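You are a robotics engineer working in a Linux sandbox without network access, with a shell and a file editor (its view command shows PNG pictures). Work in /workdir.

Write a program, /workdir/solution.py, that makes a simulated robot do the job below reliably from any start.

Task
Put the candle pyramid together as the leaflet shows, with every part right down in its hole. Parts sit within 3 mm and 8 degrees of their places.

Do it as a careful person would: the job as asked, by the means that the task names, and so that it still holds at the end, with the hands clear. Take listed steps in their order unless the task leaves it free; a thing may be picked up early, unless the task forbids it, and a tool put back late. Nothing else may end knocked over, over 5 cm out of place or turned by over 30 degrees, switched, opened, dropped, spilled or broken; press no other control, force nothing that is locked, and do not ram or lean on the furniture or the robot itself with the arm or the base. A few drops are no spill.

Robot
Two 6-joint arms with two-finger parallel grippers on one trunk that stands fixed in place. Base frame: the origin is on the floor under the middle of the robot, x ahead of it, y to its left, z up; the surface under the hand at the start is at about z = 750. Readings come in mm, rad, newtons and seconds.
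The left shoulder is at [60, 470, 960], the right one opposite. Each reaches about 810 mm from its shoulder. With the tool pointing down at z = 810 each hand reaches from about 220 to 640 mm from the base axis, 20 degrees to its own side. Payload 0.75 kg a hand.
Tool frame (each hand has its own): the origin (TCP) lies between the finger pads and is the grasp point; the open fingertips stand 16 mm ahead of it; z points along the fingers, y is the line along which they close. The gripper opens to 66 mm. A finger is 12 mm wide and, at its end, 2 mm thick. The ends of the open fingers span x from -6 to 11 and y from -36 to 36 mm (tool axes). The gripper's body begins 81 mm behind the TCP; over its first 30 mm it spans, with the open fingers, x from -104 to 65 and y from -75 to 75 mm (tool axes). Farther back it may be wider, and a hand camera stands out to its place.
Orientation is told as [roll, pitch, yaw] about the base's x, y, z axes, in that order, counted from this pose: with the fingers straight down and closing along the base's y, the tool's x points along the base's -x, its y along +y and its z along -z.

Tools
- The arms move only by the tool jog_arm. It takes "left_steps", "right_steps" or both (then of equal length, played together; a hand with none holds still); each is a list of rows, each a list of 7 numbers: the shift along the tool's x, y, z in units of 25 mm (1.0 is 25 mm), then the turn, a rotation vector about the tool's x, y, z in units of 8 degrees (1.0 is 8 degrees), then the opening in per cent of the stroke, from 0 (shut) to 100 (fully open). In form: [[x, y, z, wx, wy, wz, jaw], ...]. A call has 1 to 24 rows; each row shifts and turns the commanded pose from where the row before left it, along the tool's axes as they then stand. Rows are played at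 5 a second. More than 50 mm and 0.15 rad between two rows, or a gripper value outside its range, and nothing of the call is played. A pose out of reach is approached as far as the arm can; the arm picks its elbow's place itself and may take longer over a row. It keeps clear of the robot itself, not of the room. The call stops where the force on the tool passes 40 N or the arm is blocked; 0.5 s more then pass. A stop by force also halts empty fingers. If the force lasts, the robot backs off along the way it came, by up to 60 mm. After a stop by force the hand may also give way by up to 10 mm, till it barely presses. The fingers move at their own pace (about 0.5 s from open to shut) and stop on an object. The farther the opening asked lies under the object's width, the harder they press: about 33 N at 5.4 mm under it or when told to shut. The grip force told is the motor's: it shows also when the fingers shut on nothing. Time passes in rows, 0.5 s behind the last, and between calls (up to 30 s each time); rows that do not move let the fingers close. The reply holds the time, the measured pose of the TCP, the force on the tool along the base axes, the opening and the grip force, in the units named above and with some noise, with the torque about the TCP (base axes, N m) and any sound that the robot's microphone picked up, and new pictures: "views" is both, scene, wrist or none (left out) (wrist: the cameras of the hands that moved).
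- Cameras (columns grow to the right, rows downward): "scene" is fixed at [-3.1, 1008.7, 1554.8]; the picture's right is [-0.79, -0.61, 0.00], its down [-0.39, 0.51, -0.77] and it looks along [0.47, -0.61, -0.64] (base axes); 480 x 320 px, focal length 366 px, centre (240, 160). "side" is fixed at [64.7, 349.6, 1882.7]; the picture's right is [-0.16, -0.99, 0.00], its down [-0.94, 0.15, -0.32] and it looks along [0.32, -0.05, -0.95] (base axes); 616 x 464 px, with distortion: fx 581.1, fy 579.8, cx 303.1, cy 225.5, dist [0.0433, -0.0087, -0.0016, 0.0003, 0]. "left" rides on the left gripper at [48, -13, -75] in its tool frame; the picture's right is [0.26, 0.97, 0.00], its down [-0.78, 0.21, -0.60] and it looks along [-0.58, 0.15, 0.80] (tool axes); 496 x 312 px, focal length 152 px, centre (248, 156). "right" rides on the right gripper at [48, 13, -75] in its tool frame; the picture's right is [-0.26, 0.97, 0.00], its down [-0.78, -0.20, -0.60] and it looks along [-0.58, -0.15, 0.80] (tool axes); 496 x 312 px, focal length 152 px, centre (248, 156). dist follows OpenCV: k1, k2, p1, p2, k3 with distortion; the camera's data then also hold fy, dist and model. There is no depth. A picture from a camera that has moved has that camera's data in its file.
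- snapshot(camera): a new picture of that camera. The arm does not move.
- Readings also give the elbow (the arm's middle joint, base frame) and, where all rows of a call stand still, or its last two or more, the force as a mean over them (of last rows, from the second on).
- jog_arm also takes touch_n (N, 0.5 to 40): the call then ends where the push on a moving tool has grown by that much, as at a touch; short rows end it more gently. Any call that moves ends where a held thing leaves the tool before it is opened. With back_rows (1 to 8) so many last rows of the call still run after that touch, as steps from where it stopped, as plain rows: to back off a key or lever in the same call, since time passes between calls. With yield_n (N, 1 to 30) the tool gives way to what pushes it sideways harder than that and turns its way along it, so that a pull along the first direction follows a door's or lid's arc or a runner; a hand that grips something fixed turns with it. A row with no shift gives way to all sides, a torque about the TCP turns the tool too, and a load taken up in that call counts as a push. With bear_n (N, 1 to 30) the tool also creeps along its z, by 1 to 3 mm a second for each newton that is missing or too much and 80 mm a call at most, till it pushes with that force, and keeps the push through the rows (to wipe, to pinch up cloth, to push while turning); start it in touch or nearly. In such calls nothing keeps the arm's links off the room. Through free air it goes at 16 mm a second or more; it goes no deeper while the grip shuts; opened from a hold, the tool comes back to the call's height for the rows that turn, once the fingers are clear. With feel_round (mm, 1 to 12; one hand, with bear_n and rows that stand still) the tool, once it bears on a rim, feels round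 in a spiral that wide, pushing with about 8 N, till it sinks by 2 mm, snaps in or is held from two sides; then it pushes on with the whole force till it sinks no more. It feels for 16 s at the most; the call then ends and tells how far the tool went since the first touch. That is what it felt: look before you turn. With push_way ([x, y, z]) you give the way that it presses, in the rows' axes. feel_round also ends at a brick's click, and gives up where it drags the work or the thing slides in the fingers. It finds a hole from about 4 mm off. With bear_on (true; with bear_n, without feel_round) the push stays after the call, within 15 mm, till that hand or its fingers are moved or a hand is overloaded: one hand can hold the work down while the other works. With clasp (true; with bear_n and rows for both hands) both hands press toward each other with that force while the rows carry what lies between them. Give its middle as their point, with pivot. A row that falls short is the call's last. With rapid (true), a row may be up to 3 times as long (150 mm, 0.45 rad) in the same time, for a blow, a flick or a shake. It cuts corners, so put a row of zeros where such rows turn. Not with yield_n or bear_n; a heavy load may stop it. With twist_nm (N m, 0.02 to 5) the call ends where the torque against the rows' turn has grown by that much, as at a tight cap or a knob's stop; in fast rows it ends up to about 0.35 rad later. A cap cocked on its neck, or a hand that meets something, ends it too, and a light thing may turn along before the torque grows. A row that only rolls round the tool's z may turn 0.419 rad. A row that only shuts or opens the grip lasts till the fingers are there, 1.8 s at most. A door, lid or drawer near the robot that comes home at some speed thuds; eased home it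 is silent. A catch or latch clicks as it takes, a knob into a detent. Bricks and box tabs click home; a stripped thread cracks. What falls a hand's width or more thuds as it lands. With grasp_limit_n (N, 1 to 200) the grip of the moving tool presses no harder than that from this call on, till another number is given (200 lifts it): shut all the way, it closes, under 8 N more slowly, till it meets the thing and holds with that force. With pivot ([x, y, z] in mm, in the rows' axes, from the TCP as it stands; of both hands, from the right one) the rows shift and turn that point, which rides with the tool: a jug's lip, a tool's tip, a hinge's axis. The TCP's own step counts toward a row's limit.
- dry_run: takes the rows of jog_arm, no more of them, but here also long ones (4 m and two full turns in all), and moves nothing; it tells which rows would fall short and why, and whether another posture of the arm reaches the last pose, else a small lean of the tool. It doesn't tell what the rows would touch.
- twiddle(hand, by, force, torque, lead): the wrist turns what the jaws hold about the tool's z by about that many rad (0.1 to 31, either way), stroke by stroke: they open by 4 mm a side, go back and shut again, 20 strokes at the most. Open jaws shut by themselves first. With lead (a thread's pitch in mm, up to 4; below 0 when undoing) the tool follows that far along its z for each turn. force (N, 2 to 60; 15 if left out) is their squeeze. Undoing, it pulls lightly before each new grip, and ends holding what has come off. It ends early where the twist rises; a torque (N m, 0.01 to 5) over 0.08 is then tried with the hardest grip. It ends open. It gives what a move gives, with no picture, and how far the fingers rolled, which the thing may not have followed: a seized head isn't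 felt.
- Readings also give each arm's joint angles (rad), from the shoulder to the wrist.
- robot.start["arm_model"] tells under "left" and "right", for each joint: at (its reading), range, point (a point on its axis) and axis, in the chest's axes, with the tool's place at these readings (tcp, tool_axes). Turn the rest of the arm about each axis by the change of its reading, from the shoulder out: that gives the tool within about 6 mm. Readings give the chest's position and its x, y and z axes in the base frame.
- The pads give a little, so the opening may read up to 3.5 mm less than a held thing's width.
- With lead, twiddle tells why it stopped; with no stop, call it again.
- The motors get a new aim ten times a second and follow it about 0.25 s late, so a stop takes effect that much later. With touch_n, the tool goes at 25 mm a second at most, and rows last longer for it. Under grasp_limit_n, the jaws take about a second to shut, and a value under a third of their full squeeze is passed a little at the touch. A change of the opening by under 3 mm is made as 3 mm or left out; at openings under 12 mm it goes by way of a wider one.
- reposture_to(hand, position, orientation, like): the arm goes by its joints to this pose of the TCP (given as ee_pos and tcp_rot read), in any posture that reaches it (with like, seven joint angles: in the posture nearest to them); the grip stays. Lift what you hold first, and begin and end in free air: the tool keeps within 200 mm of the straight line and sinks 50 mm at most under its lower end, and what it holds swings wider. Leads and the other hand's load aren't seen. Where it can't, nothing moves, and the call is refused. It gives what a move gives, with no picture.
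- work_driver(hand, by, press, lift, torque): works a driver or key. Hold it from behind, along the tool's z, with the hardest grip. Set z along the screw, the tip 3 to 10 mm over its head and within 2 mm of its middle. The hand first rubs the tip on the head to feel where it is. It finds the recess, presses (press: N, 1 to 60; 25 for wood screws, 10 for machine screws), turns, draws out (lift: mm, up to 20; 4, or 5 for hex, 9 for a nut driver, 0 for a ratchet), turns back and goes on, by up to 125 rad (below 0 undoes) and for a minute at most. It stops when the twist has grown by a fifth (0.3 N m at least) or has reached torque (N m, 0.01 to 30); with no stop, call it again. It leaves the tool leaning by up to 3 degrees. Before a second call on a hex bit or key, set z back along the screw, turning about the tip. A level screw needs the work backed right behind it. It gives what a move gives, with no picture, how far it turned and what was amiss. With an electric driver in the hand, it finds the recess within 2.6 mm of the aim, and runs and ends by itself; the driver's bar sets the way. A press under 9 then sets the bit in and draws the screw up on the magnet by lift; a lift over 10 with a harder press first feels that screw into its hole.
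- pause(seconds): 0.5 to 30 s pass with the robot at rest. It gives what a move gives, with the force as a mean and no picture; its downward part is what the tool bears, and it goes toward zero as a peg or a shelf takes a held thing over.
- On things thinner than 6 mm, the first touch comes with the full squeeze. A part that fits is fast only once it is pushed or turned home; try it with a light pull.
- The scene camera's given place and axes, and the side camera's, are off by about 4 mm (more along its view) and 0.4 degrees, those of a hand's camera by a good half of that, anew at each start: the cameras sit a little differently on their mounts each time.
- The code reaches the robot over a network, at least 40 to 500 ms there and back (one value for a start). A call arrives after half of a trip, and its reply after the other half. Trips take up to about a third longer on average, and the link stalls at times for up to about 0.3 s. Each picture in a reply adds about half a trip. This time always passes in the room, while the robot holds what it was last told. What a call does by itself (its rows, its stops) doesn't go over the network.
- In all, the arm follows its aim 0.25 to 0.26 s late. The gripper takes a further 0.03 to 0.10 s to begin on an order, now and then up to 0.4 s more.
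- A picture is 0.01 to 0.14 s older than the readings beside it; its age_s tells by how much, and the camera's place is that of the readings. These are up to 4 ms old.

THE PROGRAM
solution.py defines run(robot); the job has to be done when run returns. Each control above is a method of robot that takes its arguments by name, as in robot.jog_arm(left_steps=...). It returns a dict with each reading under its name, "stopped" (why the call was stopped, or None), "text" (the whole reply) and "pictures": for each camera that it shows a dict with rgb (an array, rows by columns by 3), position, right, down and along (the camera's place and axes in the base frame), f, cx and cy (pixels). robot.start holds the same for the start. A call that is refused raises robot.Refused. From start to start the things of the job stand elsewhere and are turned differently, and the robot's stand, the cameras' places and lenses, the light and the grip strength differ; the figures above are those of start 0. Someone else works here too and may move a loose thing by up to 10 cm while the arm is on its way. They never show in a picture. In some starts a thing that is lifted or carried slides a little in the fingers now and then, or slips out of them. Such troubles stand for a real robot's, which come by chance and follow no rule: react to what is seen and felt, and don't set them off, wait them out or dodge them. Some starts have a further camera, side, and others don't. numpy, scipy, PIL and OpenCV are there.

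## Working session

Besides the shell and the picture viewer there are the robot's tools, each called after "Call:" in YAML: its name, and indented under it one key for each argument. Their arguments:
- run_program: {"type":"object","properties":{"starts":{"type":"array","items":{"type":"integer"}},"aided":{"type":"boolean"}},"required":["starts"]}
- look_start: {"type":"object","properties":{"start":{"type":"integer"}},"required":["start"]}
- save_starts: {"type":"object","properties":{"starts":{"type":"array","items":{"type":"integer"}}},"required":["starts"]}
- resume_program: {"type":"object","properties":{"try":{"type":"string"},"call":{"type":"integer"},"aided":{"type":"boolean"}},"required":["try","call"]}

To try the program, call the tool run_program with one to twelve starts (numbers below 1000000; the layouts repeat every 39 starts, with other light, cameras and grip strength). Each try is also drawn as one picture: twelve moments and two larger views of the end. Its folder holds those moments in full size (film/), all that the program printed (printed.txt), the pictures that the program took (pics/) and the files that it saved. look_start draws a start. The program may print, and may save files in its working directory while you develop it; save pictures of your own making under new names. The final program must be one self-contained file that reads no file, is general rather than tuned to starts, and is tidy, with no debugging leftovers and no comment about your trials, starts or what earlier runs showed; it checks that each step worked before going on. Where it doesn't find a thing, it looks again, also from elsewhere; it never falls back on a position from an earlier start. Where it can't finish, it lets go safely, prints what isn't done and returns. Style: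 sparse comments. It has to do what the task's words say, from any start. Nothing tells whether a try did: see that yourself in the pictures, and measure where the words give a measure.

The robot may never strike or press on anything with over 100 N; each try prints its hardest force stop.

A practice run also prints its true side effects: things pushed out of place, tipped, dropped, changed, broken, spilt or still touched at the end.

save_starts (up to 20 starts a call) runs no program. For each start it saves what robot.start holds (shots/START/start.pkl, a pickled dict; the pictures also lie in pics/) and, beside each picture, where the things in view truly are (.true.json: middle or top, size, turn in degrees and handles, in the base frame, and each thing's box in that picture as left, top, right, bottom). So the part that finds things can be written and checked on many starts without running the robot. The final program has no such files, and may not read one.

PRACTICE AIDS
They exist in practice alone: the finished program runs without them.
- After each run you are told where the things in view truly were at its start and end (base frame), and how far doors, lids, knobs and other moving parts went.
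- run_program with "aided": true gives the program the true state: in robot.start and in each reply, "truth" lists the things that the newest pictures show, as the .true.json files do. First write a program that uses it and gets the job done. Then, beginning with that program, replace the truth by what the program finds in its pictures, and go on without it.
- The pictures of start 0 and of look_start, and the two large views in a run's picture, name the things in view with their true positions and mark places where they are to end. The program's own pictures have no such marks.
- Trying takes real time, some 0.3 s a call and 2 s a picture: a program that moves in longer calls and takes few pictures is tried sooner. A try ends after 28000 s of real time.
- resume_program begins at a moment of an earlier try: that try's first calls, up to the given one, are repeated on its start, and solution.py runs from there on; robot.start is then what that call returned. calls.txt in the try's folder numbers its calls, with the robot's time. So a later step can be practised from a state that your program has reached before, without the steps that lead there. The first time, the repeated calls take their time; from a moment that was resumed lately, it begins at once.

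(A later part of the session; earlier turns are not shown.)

```bash
cd /workdir; cat src/j_job.py
```

```text
# ---------------------------------------------------------------- the job

LEAFLET = DISC, FIR, SNOWMAN, POST, CROSS, CANDLE, HUB, VANE
UNSEEN = Shape().box(OTHER, (-290, 130), (-480, 440), (0, 175), edges=False).done()
SHIFTS = [far * np.array([-math.cos(a), math.sin(a), 0])
          for far, ways in ((0, [0]), (30, [0]), (64, [-40, 0, 35]), (100, [-25, 0, 25])) for a in np.radians(ways)]
NEAREST_BASE, MOST_STEPS, MOST_MISHAPS = 435.0, 160, 14
LOOKOUTS = {'left': ((-150, 300), (20, 320), (-160, 80), (-10, 0), (-170, -120), (0, -170)),
            'right': ((-160, -360), (20, -350), (-80, -200))}


class Job:
    def __init__(self, robot):
        self.cell, self.shifts_tried = Cell(robot), set()
        self.known = self.stowed = self.checked = False
        self.surveys = self.drags = self.audits = self.nudges = self.turns = 0

    def loose(self, kind):
        return [part for part in self.cell.parts if part.kind is kind and not part.seat]

    def lacking(self, kind):
        return kind.count - sum(part.kind is kind and part.seat is not None for part in self.cell.parts)

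    def begin(self):
        cell = self.cell
        cell.calibrate()
        for _ in range(2):
            if cell.find_kit():
                return
            for arm in cell.arms:
                cell.follow(arm, np.linspace(arm.q, solved(arm, pose(PARKS[arm.side], tool(0))), 20))
        raise Trouble('the kit is not to be seen')

    def tour(self, arm):
        """Views of the mat from above, from other places on each survey."""
        cell, views, vary = self.cell, [], min(self.surveys, 1)
        park(cell, cell.other(arm))
        for x, y in LOOKOUTS[arm.side]:
            target, slope = apply(cell.kit.T, (x, y, 20) + vary * RNG.uniform(-35, 35, 3) * (1, 1, 0)), 0.85
            slope += vary * RNG.uniform(-0.15, 0.12)
            q = vantage(cell, arm, target, 270, lambda sight, far: far / 150 + 1.5 * abs(sight[2] + slope))
            if q is not None:
                travel(cell, arm, q)
                views.append(cell.look(arm))
        return [view for view in views if view.sure]

    def survey(self):
        """Checks the known parts and searches for the others."""
        cell = self.cell
        cell.hazards = [(UNSEEN, cell.kit.T)]
        views = [view for view in map(cell.look, cell.arms) if view.sure]
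        for arm in cell.arms:
            views += self.tour(arm)
            for part in list(cell.parts):
                self.check(nearest_views(cell.dress(views), part, 3), part)
            Finder(cell, views + cell.overview()).search()
            if len(cell.parts) == sum(kind.count for kind in KINDS) and self.surveys < 2:
                break
        for kind in LEAFLET:
            for part in self.loose(kind):
                self.recognise(cell.dress(views), part)
        cell.hazards, self.known, self.surveys = [], True, self.surveys + 1

    def check(self, views, part):
        """Forgets a part that the views don't bear out; a seated one has the benefit of the doubt and a closer look."""
        cell, gone = self.cell, False
        if not part.seat:
            gone = not views or (track(cell, views, part, spread(0.5, 1), spread(3, 5)) or 0) < 0.5
        elif views and support(views, [part.node])[0] < 0.65:
            score = track_seated(cell, views, part) or 1
            gone = score < 0.33
            if 0.33 <= score < 0.65:
                try:
                    self.inspect(cell.left, part, part.seat)
                except Lost as lost:
                    gone = lost.part is part
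        if gone:
            cell.forget(part)

    def recognise(self, views, part):
        """Notes a part that was found in its seat."""
        for seat in vacant(self.cell, part, seats_of(self.cell, part.kind)):
            d = gap(part.world(), matched(part.kind, seat.world(), part.world()))
            if norm(d[:3]) < 5 and norm(d[3:]) < 10 * DEG:
                seated(self.cell, nearest_views(views, part, 3), part, seat)

    def inspect(self, arm, part, seat):
        """Sees whether a part has got into its seat; in doubt, also from the side."""
        cell = self.cell
        views = [cell.look(arm)]
        try:
            good = seated(cell, views, part, seat, strict=True)
        except Lost:
            good = False
        if not good:
            target = apply(seat.world(), part.kind.key)
            others = [(p.kind.shape, p.world()) for p in cell.parts if p is not part]
            q = vantage(cell, arm, target, 130, lambda sight, far: far / 100 + 2 * abs(sight[2] + 0.45),
                        lambda eye: cast(others, eye, unit(target - eye)[None])[0][0] > norm(target - eye) - 15)
            if q is not None:
                travel(cell, arm, q)
                views.append(cell.look(arm))
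            good = seated(cell, views, part, seat)
        if good and seat.final and part.kind in (DISC, HUB) and not cell.riders(part):
            orient(cell, views, part)
        return good

    def carry_out(self, move):
        cell, part, arm = self.cell, move.part, move.take.arm
        stance = move.take
        try:
            if not take(cell, part, stance):
                return
            part.moves += 1
            if not move.leave:
                hand_over(cell, part)
                return self.put_away(part.arm, part)
            stance, self.checked = move.leave, self.checked and not move.seat.final
            Insertion(cell, part, move.seat, stance).run()
            if not move.seat.gates:
                track_loose(cell, cell.look(arm), part)
            elif not self.inspect(arm, part, move.seat):
                raise Trouble('the %s is not right down' % part.kind.name)
            part.tries = 0
        except Trouble:
            part.tries += 1
            cell.failed.append(stance.T @ stance.grasp.T)
            raise

    def put_away(self, arm, part):
        """Frees a hand: the part goes into a holder if that works, else it is let go close over the mat."""
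        for seat in holders_of(self.cell, part) if part.tries < 3 else ():
            stance = site_at(self.cell, arm, part, seat).stance(grasp_as_held(part))
            if stance:
                Insertion(self.cell, part, seat, stance).run()
                self.inspect(arm, part, seat)
                return
        self.let_go(arm, part)

    def let_go(self, arm, part):
        cell = self.cell
        hand, rise, opening, way = lay_down(cell, part)
        reach(cell, arm, lambda: shifted(hand, Z * rise), lambda view: None)
        slide(cell, arm, hand, 4.0)
        cell.grip(arm, opening)
        cell.forget(part)
        self.known = False
        back_off(cell, arm, way)

    def recover(self, trouble):
        """Gets the hands free after a mishap."""
        cell = self.cell
        if not cell.check_kit():
            self.known = False
        for arm in cell.arms:
            part = cell.held(arm)
            if part and arm.width < 1.2:
                cell.forget(part)
                cell.grip(arm, 30)
                self.known = False
            elif part:
                withdraw(cell, arm)
                if isinstance(trouble, Lost) and trouble.part is part or part.tries > 3:
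                    self.let_go(arm, part)
                else:
                    part.tries += 1
                    self.put_away(arm, part)
        if isinstance(trouble, Lost):
            if trouble.part in cell.parts and not trouble.part.arm:
                cell.forget(trouble.part)
            self.known = False

    def stow(self, part):
        holders = holders_of(self.cell, part)
        move = Planner(self.cell).plan([part], holders) if holders else None
        if move and move.cost < 9:
            self.carry_out(move)

    def open_seats(self, kind):
        """Lists of seats that may be filled next, the preferred list first: far seats go before near ones."""
        cell = self.cell
        placed = [part for part in cell.parts if part.seat]
        seats = [seat for seat in seats_of(cell, kind)
                 if all(norm(seat.world()[:3, 3] - part.world()[:3, 3]) > 14 for part in placed)]
        seats.sort(key=lambda seat: (not in_the_way(cell, kind, seat), -norm(seat.world()[:3, 3] - cell.left.shoulder)))
        if kind is CANDLE:
            return [[seat, Seat(seat.T, seat.gates, seat.on, True, drop=5.0)] for seat in seats]
        if kind is not VANE or seats and in_the_way(cell, kind, seats[0]):
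            return [[seat] for seat in seats]
        # Vanes go in so that they balance, and the hub is turned to suit the arm.
        load = sum((part.seat.T[:2, 3] for part in placed if part.kind is VANE), np.zeros(2))
        even, dial = [seat for seat in seats if norm(load + seat.T[:2, 3]) < 1.1 * SLOT_AT] or seats, {}
        for turn, seat in itertools.product(np.radians(sorted(range(-160, 181, 20), key=abs)), even):
            T = spin(turn) @ seat.T
            if not turn or self.turns < 16:
                dial.setdefault(round(math.atan2(T[1, 0], T[0, 0]) / DEG) % 360, Seat(T, seat.gates, seat.on, True, turn=turn))
        return [list(dial.values()), seats]

    def dragged(self):
        return gap(self.cell.kit.T, self.cell.room.T)[:3] * (1, 1, 0)

    def helpful_shift(self, parts, seats, limit):
        """The board's place, counted from where it stood at first, that suits these parts best; None if none helps."""
        cell, before, found = self.cell, self.cell.kit.T, []
        stage = sum(part.seat is not None for part in cell.parts)
        for k, to in enumerate(SHIFTS if self.drags < 12 else ()):
            T, way = shifted(cell.room.T, to), norm(to - self.dragged())
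            if way > 20 and T[0, 3] > NEAREST_BASE and (stage, k) not in self.shifts_tried:
                cell.kit.T, planner = T, Planner(cell)
                try:
                    costs = [move.cost if move else math.inf for part in parts for move in [planner.plan([part], seats)]]
                finally:
                    cell.kit.T = before
                if min(costs) < limit:
                    found.append((np.minimum(costs, 18).mean() + (way + norm(to)) / 70, k))
        if not found:
            return None
        self.shifts_tried.add((stage, min(found)[1]))
        return SHIFTS[min(found)[1]] - 5 * X

    def overhanging(self):
        return [part for part in self.cell.parts if part.node.parent is self.cell.kit and in_holder(part) is None
                and apply(part.node.T, part.kind.points)[:, 0].min() < MAT_X[0] - 10]

    def shift_board(self, to):
        cell, self.nudges = self.cell, 0
        if self.overhanging():
            self.survey()
        for part in self.overhanging():
            self.stow(part)
            if not self.known:
                self.survey()
        for _ in range(4):
            way = to - self.dragged()
            if norm(way) > 16:
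                self.drags += 1
                drag(cell, way / math.ceil(norm(way) / 72))

    def advance(self, kind):
        """Brings a part of this kind nearer to a seat, or shifts the board where an arm doesn't reach."""
        cell, choices = self.cell, self.open_seats(kind)
        for seats in choices:
            blocking = [part for seat in seats if not seat.turn for part in in_the_way(cell, kind, seat)]
            for part in blocking:
                if part.kind is not kind and part.moves < 3:
                    part.moves += 1
                    return self.stow(part)
            parts = [part for part in self.loose(kind) if part in blocking] or self.loose(kind)
            move = Planner(cell).plan(parts, seats)
            cost = move.cost if move else math.inf
            if not (move and move.fair):
                shift = self.helpful_shift(parts, seats, cost - 2)
                if shift is not None:
                    return self.shift_board(shift)
            if cost > 9:
                move = Planner(cell).detour(parts, seats, cost - 1) or move
            if move and move.seat.turn:
                self.turns += 1
                hub = next(part for part in cell.parts if part.node is move.seat.on)
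                return straighten(cell, hub, float(np.clip(move.seat.turn, -60 * DEG, 60 * DEG)))
            if move:
                return self.carry_out(move)
        self.known = False
        raise Trouble('there is no way to bring a %s to its place' % kind.name)

    def audit(self):
        """Looks the pyramid over from several sides; what seems amiss gets a closer look."""
        cell, views = self.cell, []
        target = apply(cell.kit.T, (0, 0, 100))
        for arm, side in ((cell.right, 0.5), (cell.left, -0.9), (cell.left, 0.0)):
            q = vantage(cell, arm, target, 230, lambda sight, far: far / 150 + norm(sight - (0.8, side, -0.5)) * 2)
            if q is not None:
                park(cell, cell.other(arm))
                travel(cell, arm, q)
                views.append(cell.look(arm))
        views, self.audits = [view for view in views if view.sure], self.audits + 1
        for part in sorted((part for part in cell.parts if part.seat), key=lambda part: LEAFLET.index(part.kind)):
            seen, before = nearest_views(views, part, 3), (part.world(), part.cov, part.seat.on, part.seat)
            with contextlib.suppress(Lost):
                if not seen or seated(cell, seen, part, part.seat):
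                    continue
            part.rest(*before)
            self.inspect(cell.left, part, part.seat)

    def step(self):
        """Does the next thing on the leaflet. False when there is none left."""
        cell = self.cell
        kind = next((kind for kind in LEAFLET if self.lacking(kind)), None)
        top = next((part for k in (HUB, CROSS) for part in cell.parts if part.kind is k and part.seat), None)
        if not self.known:
            self.survey()
        elif not self.stowed:
            self.stowed = True
            for hub in self.loose(HUB):
                self.stow(hub)
        elif kind in (HUB, None) and top and lean(top) > (2.5 if top.kind is HUB else 1.5) and self.nudges < 4:
            self.nudges += 1
            straighten(cell, top)
        elif not kind and norm(self.dragged()) > 42 and self.drags < 20:
            self.checked = False
            self.shift_board(20 * unit(self.dragged()))
        elif kind in (CROSS, HUB, None) and not self.checked and self.audits < 9:
            self.checked = True
            self.audit()
        elif kind and not self.loose(kind):
            self.known = False
            raise Trouble('a %s is missing' % kind.name)
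        elif kind:
            self.advance(kind)
        else:
            return False
        return True

    def work(self):
        trouble, mishaps = None, 0
        for _ in range(MOST_STEPS):
            try:
                if trouble:
                    self.recover(trouble)
                    trouble = None
                if not self.step():
                    return
            except Exception as error:
                trouble, mishaps = error, mishaps + 1
                print('trouble:', error)
                if mishaps > MOST_MISHAPS:
                    return

    def finish(self):
        """Frees the hands, takes them away and tells what isn't done."""
        cell = self.cell
        for arm in cell.arms:
            try:
                withdraw(cell, arm)
                if cell.held(arm):
                    self.let_go(arm, cell.held(arm))
                park(cell, arm)
            except Exception as error:
                print('trouble:', error)
        undone = ['%d x %s' % (self.lacking(kind), kind.name) for kind in LEAFLET if self.lacking(kind)]
        undone += ['the frame leans' for part in cell.parts if part.kind is HUB and part.seat and lean(part) > 4]
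        print('not done: ' + ', '.join(undone) if undone else 'the pyramid is complete')


def run(robot):
    job = Job(robot)
    try:
        job.begin()
    except Trouble as error:
        print('nothing is done:', error)
        return
    job.work()
    job.finish()
```

```bash
cd /workdir; cat src/i_hands.py
```

```text
# ---------------------------------------------------------------- taking and leaving parts

def matched(kind, T, like):
    """Among a part's equal poses, the one that is nearest to `like`."""
    if not kind.folds:
        return pose(T[:3, 3], swing(like[:3, 2], T[:3, 2]) @ like[:3, :3])
    return min((T @ spin(a) for a in kind.spins()), key=lambda U: norm(gap(U, like)[3:]))


def at_rest(part, seat):
    """The pose that a part has in a seat, counted from what the seat is on; a vane droops a little."""
    droop = spin(4 * DEG, Y, (12, 0, 0)) if part.kind is VANE and seat.final else np.eye(4)
    return matched(part.kind, seat.T @ droop, inv(seat.on.world()) @ part.world())


def track(cell, views, part, *drifts):
    """Fits a part to fresh views, allowing it ever larger moves. Tells how well they bear it out, None if it is hidden."""
    riders = {rider.node: (at_rest(rider, rider.seat), spread(0.4, 2)) for rider in cell.riders(part) if rider.seat}
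    targets, best = [part.node, *riders], None
    start = [node.T for node in targets]
    if support(views, targets)[1] < 12:
        return None
    for k, drift in enumerate(drifts):
        for node, T in zip(targets, start):
            node.T = T
        if k:
            align(views, targets, part.node, part.cov + drift)
        cov = fit(views, targets, {part.node: (start[0], part.cov + drift), **riders}, ROUGH[2:] + FINE)[part.node]
        score, count = support(views, targets)
        if best is None or score > best[0] + 0.05 + 3 / (count + 1):
            best = score, [node.T for node in targets], cov
        if score > 0.8:
            break
    score, poses, part.cov = best if best[0] > 0.4 else (best[0], start, part.cov)
    for node, T in zip(targets, poses):
        node.T = T
    return score


def hovering(part):
    """How far a loose part seems to be above its holder or the mat."""
    holder = in_holder(part)
    if holder is not None:
        return part.node.T[2, 3] - holder[2, 3]
    return lowest(part) if abs(lowest(part)) < 3 else 0.0


def track_loose(cell, view, part):
    """A picture tells least along the line of sight; there, what the part rests on tells more."""
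    key = part.node.T[:3, :3] @ part.kind.key
    score = (track_seated(cell, [view], part) if part.seat else
             track(cell, [view], part, about(spread(0.3, 1), key), about(spread((6, 6, 1.5), 10), key)))
    if score is not None and score < 0.45:
        raise Lost(part)
    if part.node.parent is cell.kit:
        ray = unit(apply(part.world(), part.kind.key) - view.eye()) @ cell.kit.T[:3, :3]
        part.node.T = shifted(part.node.T, ray * 0.8 * hovering(part) / max(-ray[2], 0.5))


def track_held(cell, view, part):
    """A held part keeps to the pads' plane; it may swing about their middle, or slide down between them."""
    pad, down = PAD - part.node.T[:3, 3], np.r_[part.arm.hand()[2, :3] * (1, 0, 1), 0, 0, 0]
    slip = np.outer(down, down)
    score = track(cell, [view], part, about(spread((0.12, 0.08, 0.12), 0.4) + 0.05 * slip, pad),
                  about(spread((0.5, 0.2, 0.5), (3, 8, 3)) + 12 * slip, pad))
    if score is not None and score < 0.4:
        score = track(cell, [view], part, about(spread(1, 1), pad), about(spread((4, 0.3, 4), (6, 30, 6)) + 40 * slip, pad))
    if score is not None and score < 0.35:
        raise Lost(part)


def rest_on_rim(view, part, excess):
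    """Corrects how a held part hangs, given that it rests on a rim and is lower by `excess` than it seems."""
    R, pad, pushed = part.node.parent.T[:3, :3], PAD - part.node.T[:3, 3], max(-excess, 0)
    ray, up, swung = unit(part.node.world()[:3, 3] - view.eye()) @ R, R[2], cross(pad, Y)
    ways = np.array([np.r_[ray, 0, 0, 0], np.r_[up * (1, 0, 1), 0, 0, 0] * 0.4 * pushed,
                     np.r_[swung, Y] * 3 * DEG * pushed * min(abs(swung @ up) / 23, 1) ** 2])
    rates = ways[:, :3] @ up
    part.node.T = nudge(part.node.T, -min(excess, 1.6) * rates @ ways / (rates @ rates + 0.25))


def orient(cell, views, part):
    """Finds how the disc or the hub is turned, from its holes and from what it carries; small turns are likelier."""
    node, start, found = part.node, part.node.T, []
    targets = [node] + [rider.node for rider in cell.riders(part) if rider.seat]

    def evidence(T):
        node.T = T
        score, count = support(views, targets)
        return (score - 0.33) * count

    half = 180 if len(targets) > 1 else 90 if part.kind is DISC else 30
    turns = np.radians(np.arange(-half, half, 3))
    scan = np.array([evidence(start @ spin(turn)) for turn in turns])
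    peaks = np.nonzero((scan >= np.roll(scan, 1)) & (scan > np.roll(scan, -1)))[0]
    for turn in (0.0, *turns[peaks[np.argsort(-scan[peaks])][:half // 30 + 1]]):
        node.T = start @ spin(turn)
        cov = fit(views, targets, {node: (node.T, spread(0.3, (0.5, 0.5, 3)))}, ROUGH[2:] + FINE[:3])[node]
        found.append((evidence(node.T) - min(abs(turn), 1) * (10 if len(targets) > 1 else 1), len(found), node.T, cov))
    node.T, part.cov = max(found)[2:]
    return support(views, targets)[0]


def track_seated(cell, views, part):
    """The disc and the hub turn freely, and the frame may lean."""
    score = track(cell, views, part, spread((0.2, 0.2, 0.05), (0.3, 0.3, 3)), spread((0.4, 0.4, 0.1), (0.8, 0.8, 15)),
                  spread((4, 4, 0.2), (2.5, 2.5, 6)))
    if score is not None and part.kind in (DISC, HUB):
        holes, count = support(views, [part.node], HOLE)
        if score < 0.55 or holes < 0.6 and count > 10:
            return orient(cell, views, part)
    return score


def track_carrier(cell, views, seat):
    for part in cell.parts:
        if part.node is seat.on:
            score = track_seated(cell, views, part)
            if score is not None and score < 0.4:
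                raise Lost(part)


def seize(cell, part, stance):
    """Shuts the fingers on a part. False if it turns out to lie otherwise than the plan assumed."""
    arm, grasp = stance.arm, stance.grasp

    def goal(back):
        return shifted(matched(part.kind, part.world(), stance.T) @ grasp.T, stance.way * back)

    def review(view):
        for other in cell.parts:
            near = norm(apply(other.world(), other.kind.key) - goal(0)[:3, 3]) < 110
            if other is part or near and not other.seat and not part.tries:
                track_loose(cell, view, other)

    if not part.arm:
        park(cell, cell.other(arm))
    arm.opening = stance.opening / 0.66
    reach(cell, arm, lambda: goal(BACK_OFF), review)
    for back, tolerance in ((13, 1.5), (0, 0.7), (0, 0.7), (0, None)):
        track_loose(cell, cell.look(arm), part)
        moved, left = gap(goal(0), stance.T @ grasp.T), gap(goal(0), arm.hand())
        if back and (norm(moved[:3]) > 4 or norm(moved[3:]) > 7 * DEG):
            return False
        if tolerance is None or norm(left[:3]) < 1.0:
            break
        slide(cell, arm, goal(back), 6.0, tolerance)
    cell.grip(arm, 0)
    if not -4.5 < arm.width - grasp.width < 2.5 or arm.width < 1.2:
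        cell.grip(arm, stance.opening)
        back_off(cell, arm, stance.way)
        raise Trouble('the grip on the %s is wrong' % part.kind.name)
    return True


def note_held(part, stance):
    T = inv(stance.arm.hand()) @ part.world()
    pinched = apply(matched(part.kind, T, inv(stance.grasp.T)) @ stance.grasp.T, PAD)
    T = shifted(T, -Y * pinched[1])
    part.hang(stance.arm, T, about(spread((0.8, 0.3, 0.6), 2), PAD - T[:3, 3]))


def take(cell, part, stance):
    """Grasps a part and lifts it clear."""
    if not seize(cell, part, stance):
        return False
    note_held(part, stance)
    slide(cell, stance.arm, shifted(stance.arm.hand(), Z * stance.rise), 5.0)
    track_held(cell, cell.look(stance.arm), part)
    return True


def hand_over(cell, part):
    """Passes a held part on to the other hand."""
    giver, before = part.arm, (part.node.T, part.cov)
    q, stance = meeting(cell, part)
    travel(cell, giver, q)
    cell.look(giver)
    part.cov = about(spread(7, 3), PAD - part.node.T[:3, 3])
    try:
        for _ in range(3):
            stance.T = part.world()
            if seize(cell, part, stance):
                note_held(part, stance)
                break
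        else:
            raise Trouble('the hands do not meet')
    finally:
        if part.arm is giver:
            part.hang(giver, *before)
    cell.grip(giver, giver.width + 10)
    back_off(cell, giver, -giver.hand()[:3, 2])
    park(cell, giver)
    track_held(cell, cell.look(part.arm), part)


def lean(part):
    """How far the top of the cross frame or of the hub stands off its place."""
    top = Z * part.kind.key[2]
    return norm((apply(part.world(), top) - apply(part.seat.world(), top))[:2])


def straighten(cell, part, turn=0.0):
    """Takes hold of the cross frame or the hub where it sits, sets the frame upright by it and, if asked, turns it."""
    upright, found = matched(part.kind, part.seat.world(), part.world()), []
    for arm, turn in itertools.product(cell.arms, {turn, turn / 2}):
        site = Site(cell, arm, part, part.world(), 0)
        change = upright @ spin(turn) @ inv(part.world())
        for grasp in FINIAL if part.kind is HUB else part.kind.grasps:
            site.reached[grasp] = sorted((max(cost, awkwardness(arm, end)), a) for cost, a in site.reachable(grasp)
                                         for end in [arm.solve(change @ site.T @ spin(a) @ grasp.T)] if end is not None)
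            stance = site.stance(grasp)
            if stance:
                found.append((stance.cost + grasp.cost - 3 * abs(turn), len(found), stance, turn))
    if not found:
        raise Trouble('there is no hold on the %s' % part.kind.name)
    stance, turn = min(found)[2:]
    arm = stance.arm
    if not seize(cell, part, stance):
        return
    T = matched(part.kind, part.seat.world(), part.world()) @ spin(turn)
    pads, held = arm.hand() @ pose(PAD), apply(inv(part.world()) @ arm.hand(), PAD)
    goal = pose(np.r_[apply(T, held)[:2], pads[2, 3]], rot(Z * turn) @ pads[:3, :3]) @ pose(-PAD)
    try:
        slide(cell, arm, goal, 5.0)
        part.rest(T, spread((1, 1, 0.2), (1, 1, 3)), part.seat.on, part.seat)
        cell.look(arm, pressed=True)
        slide(cell, arm, nudge(goal, 0.7 * gap(arm.hand(), arm.node.T) * (1, 1, 0, 0, 0, 0)), 3.0, 0.7)
    finally:
        cell.grip(arm, stance.opening)
    back_off(cell, arm, rot(Z * turn) @ stance.way)
    track_loose(cell, cell.look(arm), part)


def grasp_now(part, planned):
    """The planned grasp, corrected to how the part hangs in the hand."""
    grasp = Grasp((0, 0, 0), 0, 0, planned.width, 0)
    grasp.T = inv(matched(part.kind, part.node.T, inv(planned.T)))
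    return grasp


class Search:
    """Where a hole may be, counted from where the pictures put it; a tip finds it from about `slack` mm off."""

    GRID = np.moveaxis(np.mgrid[-20:21, -20:21], 0, -1) / 2.75

    def __init__(self, slack, sight):
        self.slack, self.veer = slack, np.zeros(2)
        square = dot(self.GRID, self.GRID) - 0.5 * (self.GRID @ sight[:2]) ** 2
        self.chance = sum(share * np.exp(-square / 2 / s ** 2) / s ** 2 for share, s in ((4, 1.0), (1, 3.0)))

    def best(self):
        return self.slack * self.GRID.reshape(-1, 2)[cv2.GaussianBlur(self.chance, (0, 0), 2.5).argmax()]

    def missed(self, landing):
        self.veer = np.clip(self.veer + 0.4 * (landing - self.best()), -1.2, 1.2)
        d = self.GRID - landing / self.slack
        self.chance *= 1 - 0.85 * np.exp(-dot(d, d) / 2)


class Insertion:
    """Lowers a held part into a seat, aiming by the hand's camera and trying around the aim where a rim stops it."""

    def __init__(self, cell, part, seat, stance):
        self.cell, self.part, self.seat, self.stance, self.arm = cell, part, seat, stance, stance.arm
        self.offset = np.zeros(3)

    def goal(self, height):
        T = shifted(matched(self.part.kind, self.seat.world(), self.stance.T), Z * height + self.offset)
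        return T @ grasp_now(self.part, self.stance.grasp).T

    def entrance(self):
        """The pose from which the part is lowered; a little lower than planned where the arm is at its limit."""
        return first_reached(self.arm, [self.goal(self.stance.rise + self.seat.drop - less) for less in (0, 3, 6, 9)])

    def miss(self, T=None):
        """Where the part's tip is from the aim at the bottom of the seat."""
        return (self.part.world() if T is None else T)[:3, 3] - self.seat.world()[:3, 3] - self.offset

    def observe(self, pressed=False):
        self.view = self.cell.look(self.arm, pressed)
        track_carrier(self.cell, [self.view], self.seat)
        track_held(self.cell, self.view, self.part)
        return self.miss(self.part.node.world())

    def strayed(self, shift, turn):
        """Whether the hand's pose at the seat has come to differ this much from the planned one."""
        change = gap(shifted(self.goal(self.seat.drop), -self.offset), self.stance.T @ self.stance.grasp.T)
        return norm(change[:3]) > shift or norm(change[3:]) > turn * DEG

    def review(self, view=None):
        """Chooses the stance anew if the part has shifted in the hand or the seat has turned."""
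        if view:
            track_carrier(self.cell, [view], self.seat)
            track_held(self.cell, view, self.part)
        if self.strayed(2.5, 4):
            stance = site_at(self.cell, self.arm, self.part, self.seat).stance(grasp_now(self.part, self.stance.grasp))
            if stance is None:
                raise Trouble('the %s hangs badly in the hand' % self.part.kind.name)
            self.stance = stance

    def approach(self):
        self.review()
        reach(self.cell, self.arm, self.entrance, self.review)
        self.observe()

    def move(self, height, step=6.0):
        slide(self.cell, self.arm, self.goal(height), step)

    def aim(self, gate, hover):
        """Holds the tip where turning the shoulder alone takes it through the rim; gives that turn for each mm."""
        for _ in range(4):
            if gate == self.seat.gates[0] and self.strayed(7, 10):
                withdraw(self.cell, self.arm)
                self.approach()
            q, tip = solved(self.arm, self.goal(gate - 0.5)), self.part.node.T[:3, 3]
            arc = self.arm.jacobian(q, tip)[:3, 1]
            slide(self.cell, self.arm, self.arm.hand(q + SHOULDER * hover / arc[2]), 4.0, 0.45, tip, unit(arc))
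            miss = self.observe()
            if norm((miss + arc * (gate - 0.5 - miss[2]) / arc[2])[:2]) < 0.6 and abs(miss[2] - gate - hover) < 2.5:
                break
        return SHOULDER / -arc[2]

    def peck(self, gate, down):
        """Dips the tip toward a rim; tells where it got to from the aim."""
        start, length = self.arm.q, self.miss()[2] - gate + 5
        self.cell.follow(self.arm, [start + down * length * share for share in (0.3, 0.65, 1)])
        miss = self.observe(True)
        if gate - 2.5 < miss[2] < gate - 1.3:
            self.cell.follow(self.arm, [start + down * (length + more) for more in (1.5, 3)])
            miss = self.observe(True)
        return miss

    def enter(self, gate, floor):
        """Takes the tip through a rim and on to the height `floor`, or as near to that as it goes freely."""
        search = Search(0.55 if self.part.kind is VANE else 0.85, unit(self.seat.world()[:3, 3] - self.view.eye()))
        for k in range(24 if self.part.kind is VANE else 14):
            self.offset = np.r_[search.best() - search.veer, 0]
            down, start = self.aim(gate, 3.5 if k else 5.0), self.arm.q
            *landing, height = self.peck(gate, down) + self.offset
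            if height < gate - 2.5:
                self.offset = np.r_[landing, 0] * 0.6 * (norm(self.part.node.T[:3, 3] - PAD) < 80)
                if self.sink(floor):
                    return
                height = self.observe(True)[2]
                if height < max(gate - 6, floor + 2.5):
                    return
            search.missed(np.array(landing))
            if abs(height - gate) > 0.8:
                rest_on_rim(self.view, self.part, height - gate)
            self.cell.follow(self.arm, [start - down])
        raise Trouble('the %s does not go in' % self.part.kind.name)

    def sink(self, height):
        """Goes down in short steps for as long as the part follows. Tells whether it got there."""
        while self.miss()[2] > height + 1:
            before = self.miss()[2]
            self.move(max(before - 5, height), 3.0)
            if self.miss()[2] > max(before - 0.4 * min(5, before - height), height + 1):
                return False
        return True

    def run(self):
        cell, arm, gates, drop = self.cell, self.arm, self.seat.gates, self.seat.drop
        self.approach()
        for gate, floor in zip(gates, [g + HOVER for g in gates[1:]] + [drop + 0.5 - min(self.part.tries, 2)]):
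            if self.miss()[2] > gate + HOVER + 8:
                self.move(gate + HOVER - 4, 5.0)
                self.observe()
            self.enter(gate, floor)
        if not gates:
            self.sink(0.0)
        T = shifted(self.part.world(), -Z * self.miss()[2])
        cell.grip(arm, self.stance.opening)
        self.part.rest(T, spread(0.5, 1), self.seat.on)
        back_off(cell, arm, self.stance.way)


def seated(cell, views, part, seat, strict=False):
    """Measures a part that should be in a seat, and notes whether it is."""
    track_carrier(cell, views, seat)
    target = seat.on.world() @ at_rest(part, seat)
    play = 10.0 if part.kind in (CROSS, HUB) and seat.final and not strict else 0.0
    part.rest(target, spread((0.3 + play / 3, 0.3 + play / 3, 2.5), 2), seat.on)
    score = track(cell, views, part, spread(0.1, 0.1), spread((4, 4, 7), 8))
    if score is not None and score < 0.45:
        raise Lost(part)
    d, tilt = gap(part.world(), target), angle(part.world()[:3, 2], target[:3, 2])
    good = score is not None and norm(d[:2]) < (2.2 if strict else 3.5 + play) and d[2] < 2.6 - 0.6 * strict and tilt < 8 * DEG
    if good and seat.final:
        part.rest(shifted(part.world(), -Z * d[2]), spread((1, 1, 0.15), 1), seat.on, seat)
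        track(cell, views, part, spread(0.1, 0.1))
    return good


MAT_MIDDLE, MAT_GYRATION = np.array([np.mean(MAT_X), np.mean(MAT_Y), 0]), 270.0
HANDLES = [(np.array((x, y, z)), 30.2, (0, 180)) for x in (-165, -125, -85) for y, z in ((170, 13), (-245, 12))] + [
    (np.array((-170.4, -135, 13)), 40.2, (0, 90, 180, 270))]


def handle(cell, shift):
    """The arm, the tool's pose on the kit and the rack's width that pull the board this way and keep it straightest."""
    found, askew = [], gap(cell.kit.T, cell.room.T)[5]
    for arm, (at, width, headings) in itertools.product(cell.arms, HANDLES):
        sweep, lever = Sweep(cell, arm, width + 22, alone=True), cell.kit.T[:3, :3] @ (at - MAT_MIDDLE)
        turn = 0.8 * cross(lever, shift)[2] / (MAT_GYRATION ** 2 + lever @ lever)
        for heading, tilt in itertools.product(headings, range(-20, 61, 10)):
            grasp = Grasp(at, heading * DEG, tilt, width, 0).T
            T = cell.kit.T @ grasp
            path = [arm.solve(shifted(T, d - T[:3, 2] * back)) for d in (0, 1.2 * shift) for back in (0, BACK_OFF)]
            if all(q is not None for q in path) and min(sweep.room(q) for q in path[:2]) > 2.5:
                cost = max(awkwardness(arm, q) for q in path) + abs(askew + turn) / (1.5 * DEG) + abs(tilt) / 60
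                found.append((cost, len(found), arm, grasp, width))
    if not found:
        raise Trouble('the board has no free handle')
    return min(found)[2:]


def drag(cell, shift):
    """Pulls the kit's board across the table by one of its racks."""
    arm, grasp, width = handle(cell, shift)
    park(cell, cell.other(arm))
    arm.opening = (width + 22) / 0.66
    reach(cell, arm, lambda: cell.kit.T @ grasp @ pose(-BACK_OFF * Z), lambda view: None)
    for back in (15, 0):
        cell.look(arm)
        slide(cell, arm, cell.kit.T @ grasp @ pose(-back * Z), 6.0, 1.2)
    cell.grip(arm, 0)
    start, lead = arm.hand(), 8 * unit(shift)
    try:
        for _ in range(4 if abs(arm.width - width) < 5 else 0):
            goals = [shifted(start, shift + lead * share) for share in (1, 0.5, 0)]
            slide(cell, arm, first_reached(arm, goals), 3.0)
            left = (shift - gap(arm.hand(), start)[:3]) * (1, 1, 0)
            lead = lead + left
            if norm(left) < 5 or norm(lead) > 45:
                break
    finally:
        cell.kit.T = shifted(cell.kit.T, gap(arm.hand(), start)[:3] * (1, 1, 0))
        cell.resync(arm)
        cell.grip(arm, width + 22)
    back_off(cell, arm, -arm.hand()[:3, 2])
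    cell.follow_kit(cell.overview())
    for each in cell.arms:
        each.lose_bearings()
    cell.look(arm)
```

```bash
cd /workdir; cat src/f_paths.py; cat src/d_arm.py
```

```text
# ---------------------------------------------------------------- keeping clear

def finger_cloud():
    fine, coarse = FINGERS[1].surface(3.5)[0], FINGERS[1].surface(8.0)[0]
    return np.vstack([fine[fine[:, 2] > -5], coarse[coarse[:, 2] <= -5]])


BACK_OFF, HOVER, SHOULDER = 40.0, 16.0, np.eye(6)[1]
PARKS = {'left': (300, 620, 1060), 'right': (300, -520, 1060)}
FINGER_CLOUD, PALM_CLOUD = finger_cloud(), PALM.surface(14.0)[0]


def finger_points(width):
    one = FINGER_CLOUD + (0, width / 2, 0)
    return np.vstack([one, one * (1, -1, 1)])


class Sweep:
    """How far a hand, with what it holds, keeps from everything else."""

    def __init__(self, cell, arm, width, held=None, ignore=(), extra=(), alone=False):
        self.arm = arm
        self.points = np.vstack([finger_points(width), PALM_CLOUD])
        self.margins = np.interp(self.points[:, 2], (-90, -50, 0, 18), (7, 3.5, 1.5, 0.5))
        if held is not None:
            self.points = np.vstack([self.points, held])
            self.margins = np.r_[self.margins, np.zeros(len(held))]
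        self.floor = cell.kit.T[2, 3] - 12
        bodies = [(b.shape, b.world()) for b in (*cell.fixtures, cell.room, cell.stand)] + list(extra)
        bodies += [(p.kind.shape, p.world()) for p in cell.parts if p not in ignore and p.arm is not arm
                   and not (alone and p.arm)]
        if not alone:
            other = cell.other(arm)
            bodies += hand_bodies(other, other.q, other.width)
        self.bodies = [(shape, inv(T), apply(T, shape.middle)) for shape, T in bodies]

    def room(self, q, T=None, enough=10.0):
        P = apply(self.arm.hand(q) if T is None else T, self.points)
        elbow, wrist = self.arm.frames(q)[1][2:4]
        P, margins = np.vstack([P, np.linspace(elbow, wrist, 8)]), np.r_[self.margins, np.full(8, 50)]
        least = min(enough, (P[:, 2] - self.floor - margins).min())
        for shape, back, middle in self.bodies:
            if least < -4:
                break
            near = dot(P - middle, P - middle) < (shape.radius + margins + least) ** 2
            if near.any():
                reach = margins[near].max() + least + 1
                least = min(least, (shape.distance(apply(back, P[near]), reach) - margins[near]).min())
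        return least

    def passes(self, a, b, need, slack):
        """Whether the straight way in joint space keeps `need` mm clear; less is asked near the given tight postures."""
        lever, s = np.array([700, 700, 600, 330, 330, 110.0]), 0.0
        length = norm((b - a) * lever) + 1e-6
        while s < 1:
            q = a + (b - a) * s
            wanted = min([need] + [room - 1 + 0.08 * norm((q - at) * lever) for at, room in slack])
            room = self.room(q, enough=45.0)
            if room < wanted:
                return False
            s += max(room - wanted / 2, 8) / length
        return True


def hand_bodies(arm, q, width):
    T = arm.hand(q)
    return [(PALM, T), *((s, T @ pose((0, side * width / 2, 0))) for side, s in FINGERS.items()),
            *((LINK, link) for link in arm.links(q))]


def sweep_now(cell, arm):
    part = cell.held(arm)
    width, held = (arm.width, apply(part.node.T, part.kind.points)) if part else (max(arm.width, arm.opening * 0.66), None)
    sweep = Sweep(cell, arm, width, held, extra=cell.hazards)
    return sweep if sweep.room(arm.q) > 0 else Sweep(cell, arm, width, held)


def route(sweep, start, goal):
    """Joint postures from start to goal that keep clear, by way of lifted ones where need be."""
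    arm = sweep.arm
    slack = [(q, sweep.room(q, enough=30.0)) for q in (start, goal)]

    def lifted(q, height, way=0, jitter=0.0):
        T, up = arm.hand(q), None
        if way < 3:
            up = arm.solve(shifted(T, (Z + unit((arm.shoulder - T[:3, 3]) * (1, 1, 0)) * 0.3 * way) * height))
        if up is None or np.abs(up - q).max() > 1.2:
            up = q - SHOULDER * height / 450
        return np.clip(up + RNG.normal(size=6) * (1, 1, 1, 1, 1, 0) * jitter, arm.low, arm.high)

    def ways():
        yield []
        for way, height in itertools.product((0, 3, 1), (40, 80, 130, 190)):
            yield [lifted(start, height, way), lifted(goal, height, way)]
        for n in range(45):
            heights, kinds = RNG.uniform((20, 70, 70, 20), (60, 260, 260, 60)), RNG.integers(0, 5, 2).repeat(2)
            yield [lifted(q, h, way, (h > 60) * n / 150) for q, h, way in zip((start, start, goal, goal), heights, kinds)]

    for need in 22, 12, 6, 2:
        for way in ways():
            way = [start, *way, goal]
            if all(sweep.passes(a, b, need, slack) for a, b in zip(way, way[1:])):
                return way
    raise Trouble('no clear way for the %s arm' % arm.side)


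def travel(cell, arm, goal, short=False):
    """Goes to a posture; with `short`, only as far as there is ample room."""
    for _ in range(3):
        cell.resync(arm)
        sweep = sweep_now(cell, arm)
        way, path = route(sweep, arm.q, goal), []
        for a, b in zip(way, way[1:]):
            count = 2 + int(max(norm(arm.fk(a)[:3, 3] - arm.fk(b)[:3, 3]) / 26, np.abs(b - a).max() / 0.085))
            path += [a + (b - a) * (0.5 * s + 1.5 * s * s - s ** 3) for s in np.arange(1, count + 1) / count]
        most = max(sweep.room(q, enough=31.0) for q in path[::3]) if short else 0
        while short and path and sweep.room(path[-1], enough=30.0) < min(30, most - 1):
            path.pop()
        if not path or cell.follow(arm, path) and np.abs(arm.q - path[-1]).max() < 2.5 * DEG:
            return
    raise Trouble('the %s arm is held up' % arm.side)


def solved(arm, T):
    q = arm.solve(T)
    if q is None:
        raise Trouble('out of the reach of the %s arm' % arm.side)
    return q


def first_reached(arm, goals):
    return next((T for T in goals if arm.solve(T) is not None), goals[-1])


def withdraw(cell, arm):
    """Draws a hand up or back out of a tight place."""
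    cell.resync(arm)
    for _ in range(8):
        sweep, T = sweep_now(cell, arm), arm.hand()
        if sweep.room(arm.q) > 8:
            return
        goals = [shifted(T, 15 * way) for way in (Z, unit(Z - T[:3, 2]), -T[:3, 2])]
        rooms = [-99 if arm.solve(U) is None else sweep.room(arm.solve(U), U) for U in goals]
        slide(cell, arm, goals[0 if cell.held(arm) and rooms[0] > -99 else int(np.argmax(rooms))], 5.0)


def park(cell, arm):
    q = solved(arm, pose(PARKS[arm.side], tool(0)))
    if np.abs(q - arm.q).max() > 0.1:
        travel(cell, arm, q)


def reach(cell, arm, goal, review):
    """Goes to the pose that goal() gives; on the way, with room still to spare, review() gets a fresh view."""
    travel(cell, arm, solved(arm, goal()), short=True)
    review(cell.look(arm))
    travel(cell, arm, solved(arm, goal()))


def slide(cell, arm, goal, step=8.0, tolerance=None, point=PAD, loose=np.zeros(3)):
    """Moves a point on the tool in a straight line, and then, if asked, trims till it is within the tolerance."""
    start = arm.hand() @ pose(point)
    d = gap(goal @ pose(point), start)
    length = max(norm(d[:3]), norm(d[3:]) * 200)
    count = 1 + int(length / step)
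    path = [solved(arm, nudge(start, d * k / count) @ pose(-point)) for k in range(1, count + 1)]
    if np.abs(np.diff([arm.q, *path], axis=0)).max() > 0.7:
        raise Trouble('no straight way for the %s arm' % arm.side)
    if (length > 3 or not tolerance or not arm.in_step) and not cell.follow(arm, path):
        raise Trouble('the %s arm is held up' % arm.side)
    if tolerance:
        cell.settle(arm, path[-1], tolerance, point, loose)


def back_off(cell, arm, way):
    goals = [shifted(arm.hand(), way * BACK_OFF * share) for share in (1, 0.75, 0.5, 0.3)]
    slide(cell, arm, first_reached(arm, goals), 6.0)


def vantage(cell, arm, target, distance, cost, sees=None):
    """A clear posture from which the hand's camera has the target in the open upper half of its picture."""
    sweep, found = Sweep(cell, arm, arm.width, extra=cell.hazards), []
    heading = math.atan2(*(target - arm.shoulder)[1::-1])
    for turn, slope, far, (u, v) in itertools.product(
            np.radians([0, -15, 15, -30, 30, -50, 50, -75, 75]), np.radians([5, 15, 25, 35, 45, 55, 65, 80]),
            distance * np.array([1, 1.3, 1.7, 2.3]), ((0, -0.3), (0, -0.6))):
        sight = rot(Z * (heading + turn)) @ (math.cos(slope), 0, -math.sin(slope))
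        ray = arm.mount[:3, :3] @ unit((u, v, 1))
        R = tool(heading + turn, math.pi / 2 - slope - math.atan2(-ray[0], ray[2]))
        R = swing(R @ ray, sight) @ R
        T = pose(target - far * sight - R @ arm.mount[:3, 3], R)
        if arm.ik(T) is not None:
            found.append((cost(sight, far) + 0.2 * abs(turn) - 0.2 * v, len(found), T))
    for _, _, T in sorted(found):
        q = arm.solve(T)
        if q is not None and sweep.room(q, T, 25.0) >= 25 and (sees is None or sees(apply(T, arm.mount[:3, 3]))):
            return q
    return None


# ---------------------------------------------------------------- the arms

def finger_shape(side):
    def inner(z):
        return 0.75 + 0.087 * (15 - z)

    mirror, s = np.diag([1.0, side, 1, 1]), Shape(1.5)
    blade = [(x, inner(18) + t, 18) for x in (-2.2, 7.8) for t in (0, 1.4)]
    blade += [(x, y, z) for x, z in ((-26.2, -53.9), (19.5, -39.4)) for y in (inner(z), 26.8)]
    knuckle = [(17.4 + 10 * math.cos(a), -48.8 + 10 * math.sin(a)) for a in np.radians([-70, -25, 15, 50, 85])]
    s.hull(BLACK, apply(mirror, blade))
    s.hull(BLACK, apply(mirror, [(x, y, z) for x, z in knuckle + [(0, -50)] for y in (inner(z), 27)]), edges=False)
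    s.box(BLACK, (-17, 19), (inner(-57), 27), (-90, -52), mirror, edges=False).done()
    s.edges = s.edges[(s.edges[:, 2] > -30) | ((s.edges[:, 2] > -48) & (s.edges[:, 0] < 0))]
    return s


FINGERS = {side: finger_shape(side) for side in (1, -1)}
PALM = Shape().box(OTHER, (-50, 50), (-75, 75), (-150, -81), edges=False).box(
    OTHER, (-104, 66), (-32, 32), (-150, -81), edges=False).box(
    OTHER, (32, 68), (-32, 32), (-90, -58), edges=False).lathe(OTHER, [(42, -235), (42, -150)]).done()
LINK = Shape().lathe(OTHER, [(50, -30), (50, 310)]).done()
# How far each joint rests from its aim after it has turned down, and up; and how far that may differ.
LAG = np.radians([[0.3, 1.6, 0.9, 0.12, 0.14, 0.24], [-0.28, 0.27, 0.12, -0.12, -0.11, -0.2]])
LAG_RANGE = np.radians([0.15, 0.6, 0.35, 0.08, 0.12, 0.12])
WEIGHTS = np.array([[8.0], [8], [8.5]]) / 1000 * (np.arange(6) <= [[1], [2], [5]])
WRIST_SAG = np.radians([0, 0, 0, 0.78, 0.6, 0])
# Spread of the errors learnt from pictures: zero, give and gain of each joint, stand, tool, rest at this posture.
ERRORS = np.r_[np.array([1, 1, 1.2, 2.5, 2, 2.5, 0.01, 0.1, 0.2, 0.5, 0.7, 0.01, 0.4, 0.5, 0.3, 0.3, 0.5, 0.2]) * DEG,
               5, 4, 4, np.full(3, 0.4 * DEG), 1, 1, 2.5, np.full(3, 0.3 * DEG), 1, 1, 1, np.full(3, 0.22 * DEG)]


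class Arm:
    def __init__(self, robot, side):
        self.robot, self.side = robot, side
        model = robot.start['arm_model'][side]
        points, axes, at, ranges = (np.delete(model[k], 2, 0) for k in ('point', 'axis', 'at', 'range'))
        self.signs = np.where([1, 0, 0, 1, 0, 1], np.sign(axes[0, 2]), 1.0)
        self.shoulder = points[1] + robot.start['chest position']
        upper = points[2] - points[1]
        self.upper, self.fore, self.palm = norm(upper), norm(points[4] - points[2]), norm(model['tcp'] - points[4])
        self.crook = math.atan2((rot(-Z * at[0] * self.signs[0]) @ upper)[0], upper[2]) - at[1]
        self.low, self.high = ranges[:, 0] + 0.08, ranges[:, 1] - 0.08
        self.low[4] = 0.2
        self.lag = LAG.copy()
        self.errors, self.doubt = np.zeros(len(ERRORS)), np.diag(ERRORS ** 2)
        self.q, self.opening, self.node, self.body = None, 100.0, None, None
        self.read(robot.start)
        self.aim, self.in_step = self.q.copy(), False
        self.mount = inv(self.fk(self.q)) @ camera_pose(robot.start['pictures'][side])

    def frames(self, q):
        waist = rot(Z * q[0])
        fore = waist @ rot(Y * (q[1] + q[2]))
        rolled = fore @ rot(Z * q[3])
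        R = rolled @ rot(Y * q[4]) @ rot(Z * q[5])
        elbow = self.shoulder + waist @ (math.sin(q[1] + self.crook), 0, math.cos(q[1] + self.crook)) * self.upper
        wrist = elbow + fore[:, 2] * self.fore
        return (pose(wrist + R[:, 2] * self.palm, R), np.array([self.shoulder] * 2 + [elbow] + [wrist] * 3),
                np.array([Z, waist[:, 1], waist[:, 1], fore[:, 2], rolled[:, 1], R[:, 2]]))

    def fk(self, q):
        return self.frames(q)[0]

    def jacobian(self, q, point=(0, 0, 0)):
        T, points, axes = self.frames(q)
        return np.vstack([cross(axes, apply(T, point) - points).T, axes.T])

    def ik(self, T):
        w = T[:3, 3] - T[:3, 2] * self.palm - self.shoulder
        d, a, b = norm(w), self.upper, self.fore
        if not 100 < d < a + b - 0.5:
            return None
        down, q0 = math.atan2(math.hypot(w[0], w[1]), w[2]), math.atan2(w[1], w[0])
        q1 = down - math.acos((a * a + d * d - b * b) / (2 * a * d)) - self.crook
        pitch = down + math.acos((b * b + d * d - a * a) / (2 * b * d))
        R = (rot(Z * q0) @ rot(Y * pitch)).T @ T[:3, :3]
        return np.array([q0, q1, pitch - q1, math.atan2(R[1, 2], R[0, 2]), math.acos(np.clip(R[2, 2], -1, 1)),
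                         math.atan2(R[2, 1], -R[2, 0])])

    def allows(self, q):
        return q is not None and (q > self.low).all() and (q < self.high).all()

    def weight(self, q):
        """Rough torque of the arm's own weight at each joint, in N m."""
        T, points, axes = self.frames(q)
        middles = np.vstack([(points[1:3] + 2 * points[2:4]) / 3, points[3] + 75 * T[:3, 2]])
        return (WEIGHTS * dot(middles[:, None] - points, cross(axes, Z))).sum(0)

    def lags(self, q):
        weight = self.weight(q)
        load = np.r_[1, np.clip(weight[1:3] / (6.5, 4.2), (0.3, 0.6), 2), 1, 1, 1]
        return self.lag * load + WRIST_SAG * weight

    def _joint_terms(self, q):
        return np.array([np.ones(6), self.weight(q), q - (0, 0.3, 1.3, 0, 1, 0)])

    def hand(self, q=None):
        """Where the tool truly is at these joint readings."""
        q, e = self.q if q is None else q, self.errors
        T = self.fk(q + (e[:18].reshape(3, 6) * self._joint_terms(q)).sum(0)) @ pose(e[24:27], rot(e[27:30]))
        return nudge(shifted(spin(1, e[21:24], self.shoulder) @ T, e[18:21]), e[30:])

    def error_rates(self):
        T, J = self.fk(self.q), self.jacobian(self.q)
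        stand = np.eye(6)
        stand[:3, 3:] = cross(np.eye(3), T[:3, 3] - self.shoulder).T
        return np.hstack([*(J * t for t in self._joint_terms(self.q)), stand, np.kron(np.eye(2), T[:3, :3]), np.eye(6)])

    def belief(self):
        H = self.error_rates()
        return self.hand(), H @ self.doubt @ H.T + spread(0.12, 0.03)

    def learn(self, T, cov):
        """Takes in the tool's pose and its covariance after a fit that began from belief()."""
        mean, before = self.belief()
        gain = self.doubt @ self.error_rates().T @ np.linalg.inv(before)
        self.errors = self.errors + gain @ gap(T, mean)
        self.doubt = self.doubt - gain @ (before - cov) @ gain.T
        self.errors[30:] += gap(T, self.hand())

    def lose_bearings(self):
        self.doubt[18:24, 18:24] += spread(3, (0.05, 0.05, 0.6))

    def solve(self, T):
        """Joint readings at which the tool truly stands at T, or None."""
        aim = T
        for _ in range(4):
            q = self.ik(aim)
            if q is None:
                return None
            miss = gap(T, self.hand(q))
            if norm(miss[:3]) < 0.03:
                break
            aim = nudge(aim, miss)
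        return q if self.allows(q) else None

    def read(self, reply):
        q = np.delete(reply[self.side + '_joint angles'], 2) * self.signs
        roll, pitch, yaw = reply[self.side + '_tcp_rot']
        T = pose(reply[self.side + '_ee_pos'], rot(Z * yaw) @ rot(Y * pitch) @ rot(X * roll) @ np.diag([-1.0, 1, -1]))
        weights = np.array([8, 8, 8, 1500, 1500, 1500.0])
        J = self.jacobian(q) * weights[:, None]
        q = q + np.linalg.solve(J.T @ J + 2500 ** 2 * np.eye(6), J.T @ (weights * gap(T, self.fk(q))))
        if self.q is not None:
            keep = np.where(np.arange(len(ERRORS)) < 30, 1, math.exp(-norm(q - self.q) / 0.8))
            self.errors = self.errors * keep
            self.doubt = self.doubt * np.outer(keep, keep) + np.diag((1 - keep ** 2) * ERRORS ** 2)
        self.q, self.width, self.reply = q, reply[self.side + '_gripper_width'], reply

    def links(self, q=None):
        _, points, _ = self.frames(self.q if q is None else q)
        return [pose(a, swing(Z, b - a)) for a, b in (points[1:3], points[2:4])]


def camera_pose(picture):
    U, _, V = np.linalg.svd(np.c_[picture['right'], picture['down'], picture['along']])
    return pose(picture['position'], U @ V)


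def finger_nodes(hand, width):
    return [Node(pose((0, side * width / 2, 0)), hand, shape) for side, shape in FINGERS.items()]
```

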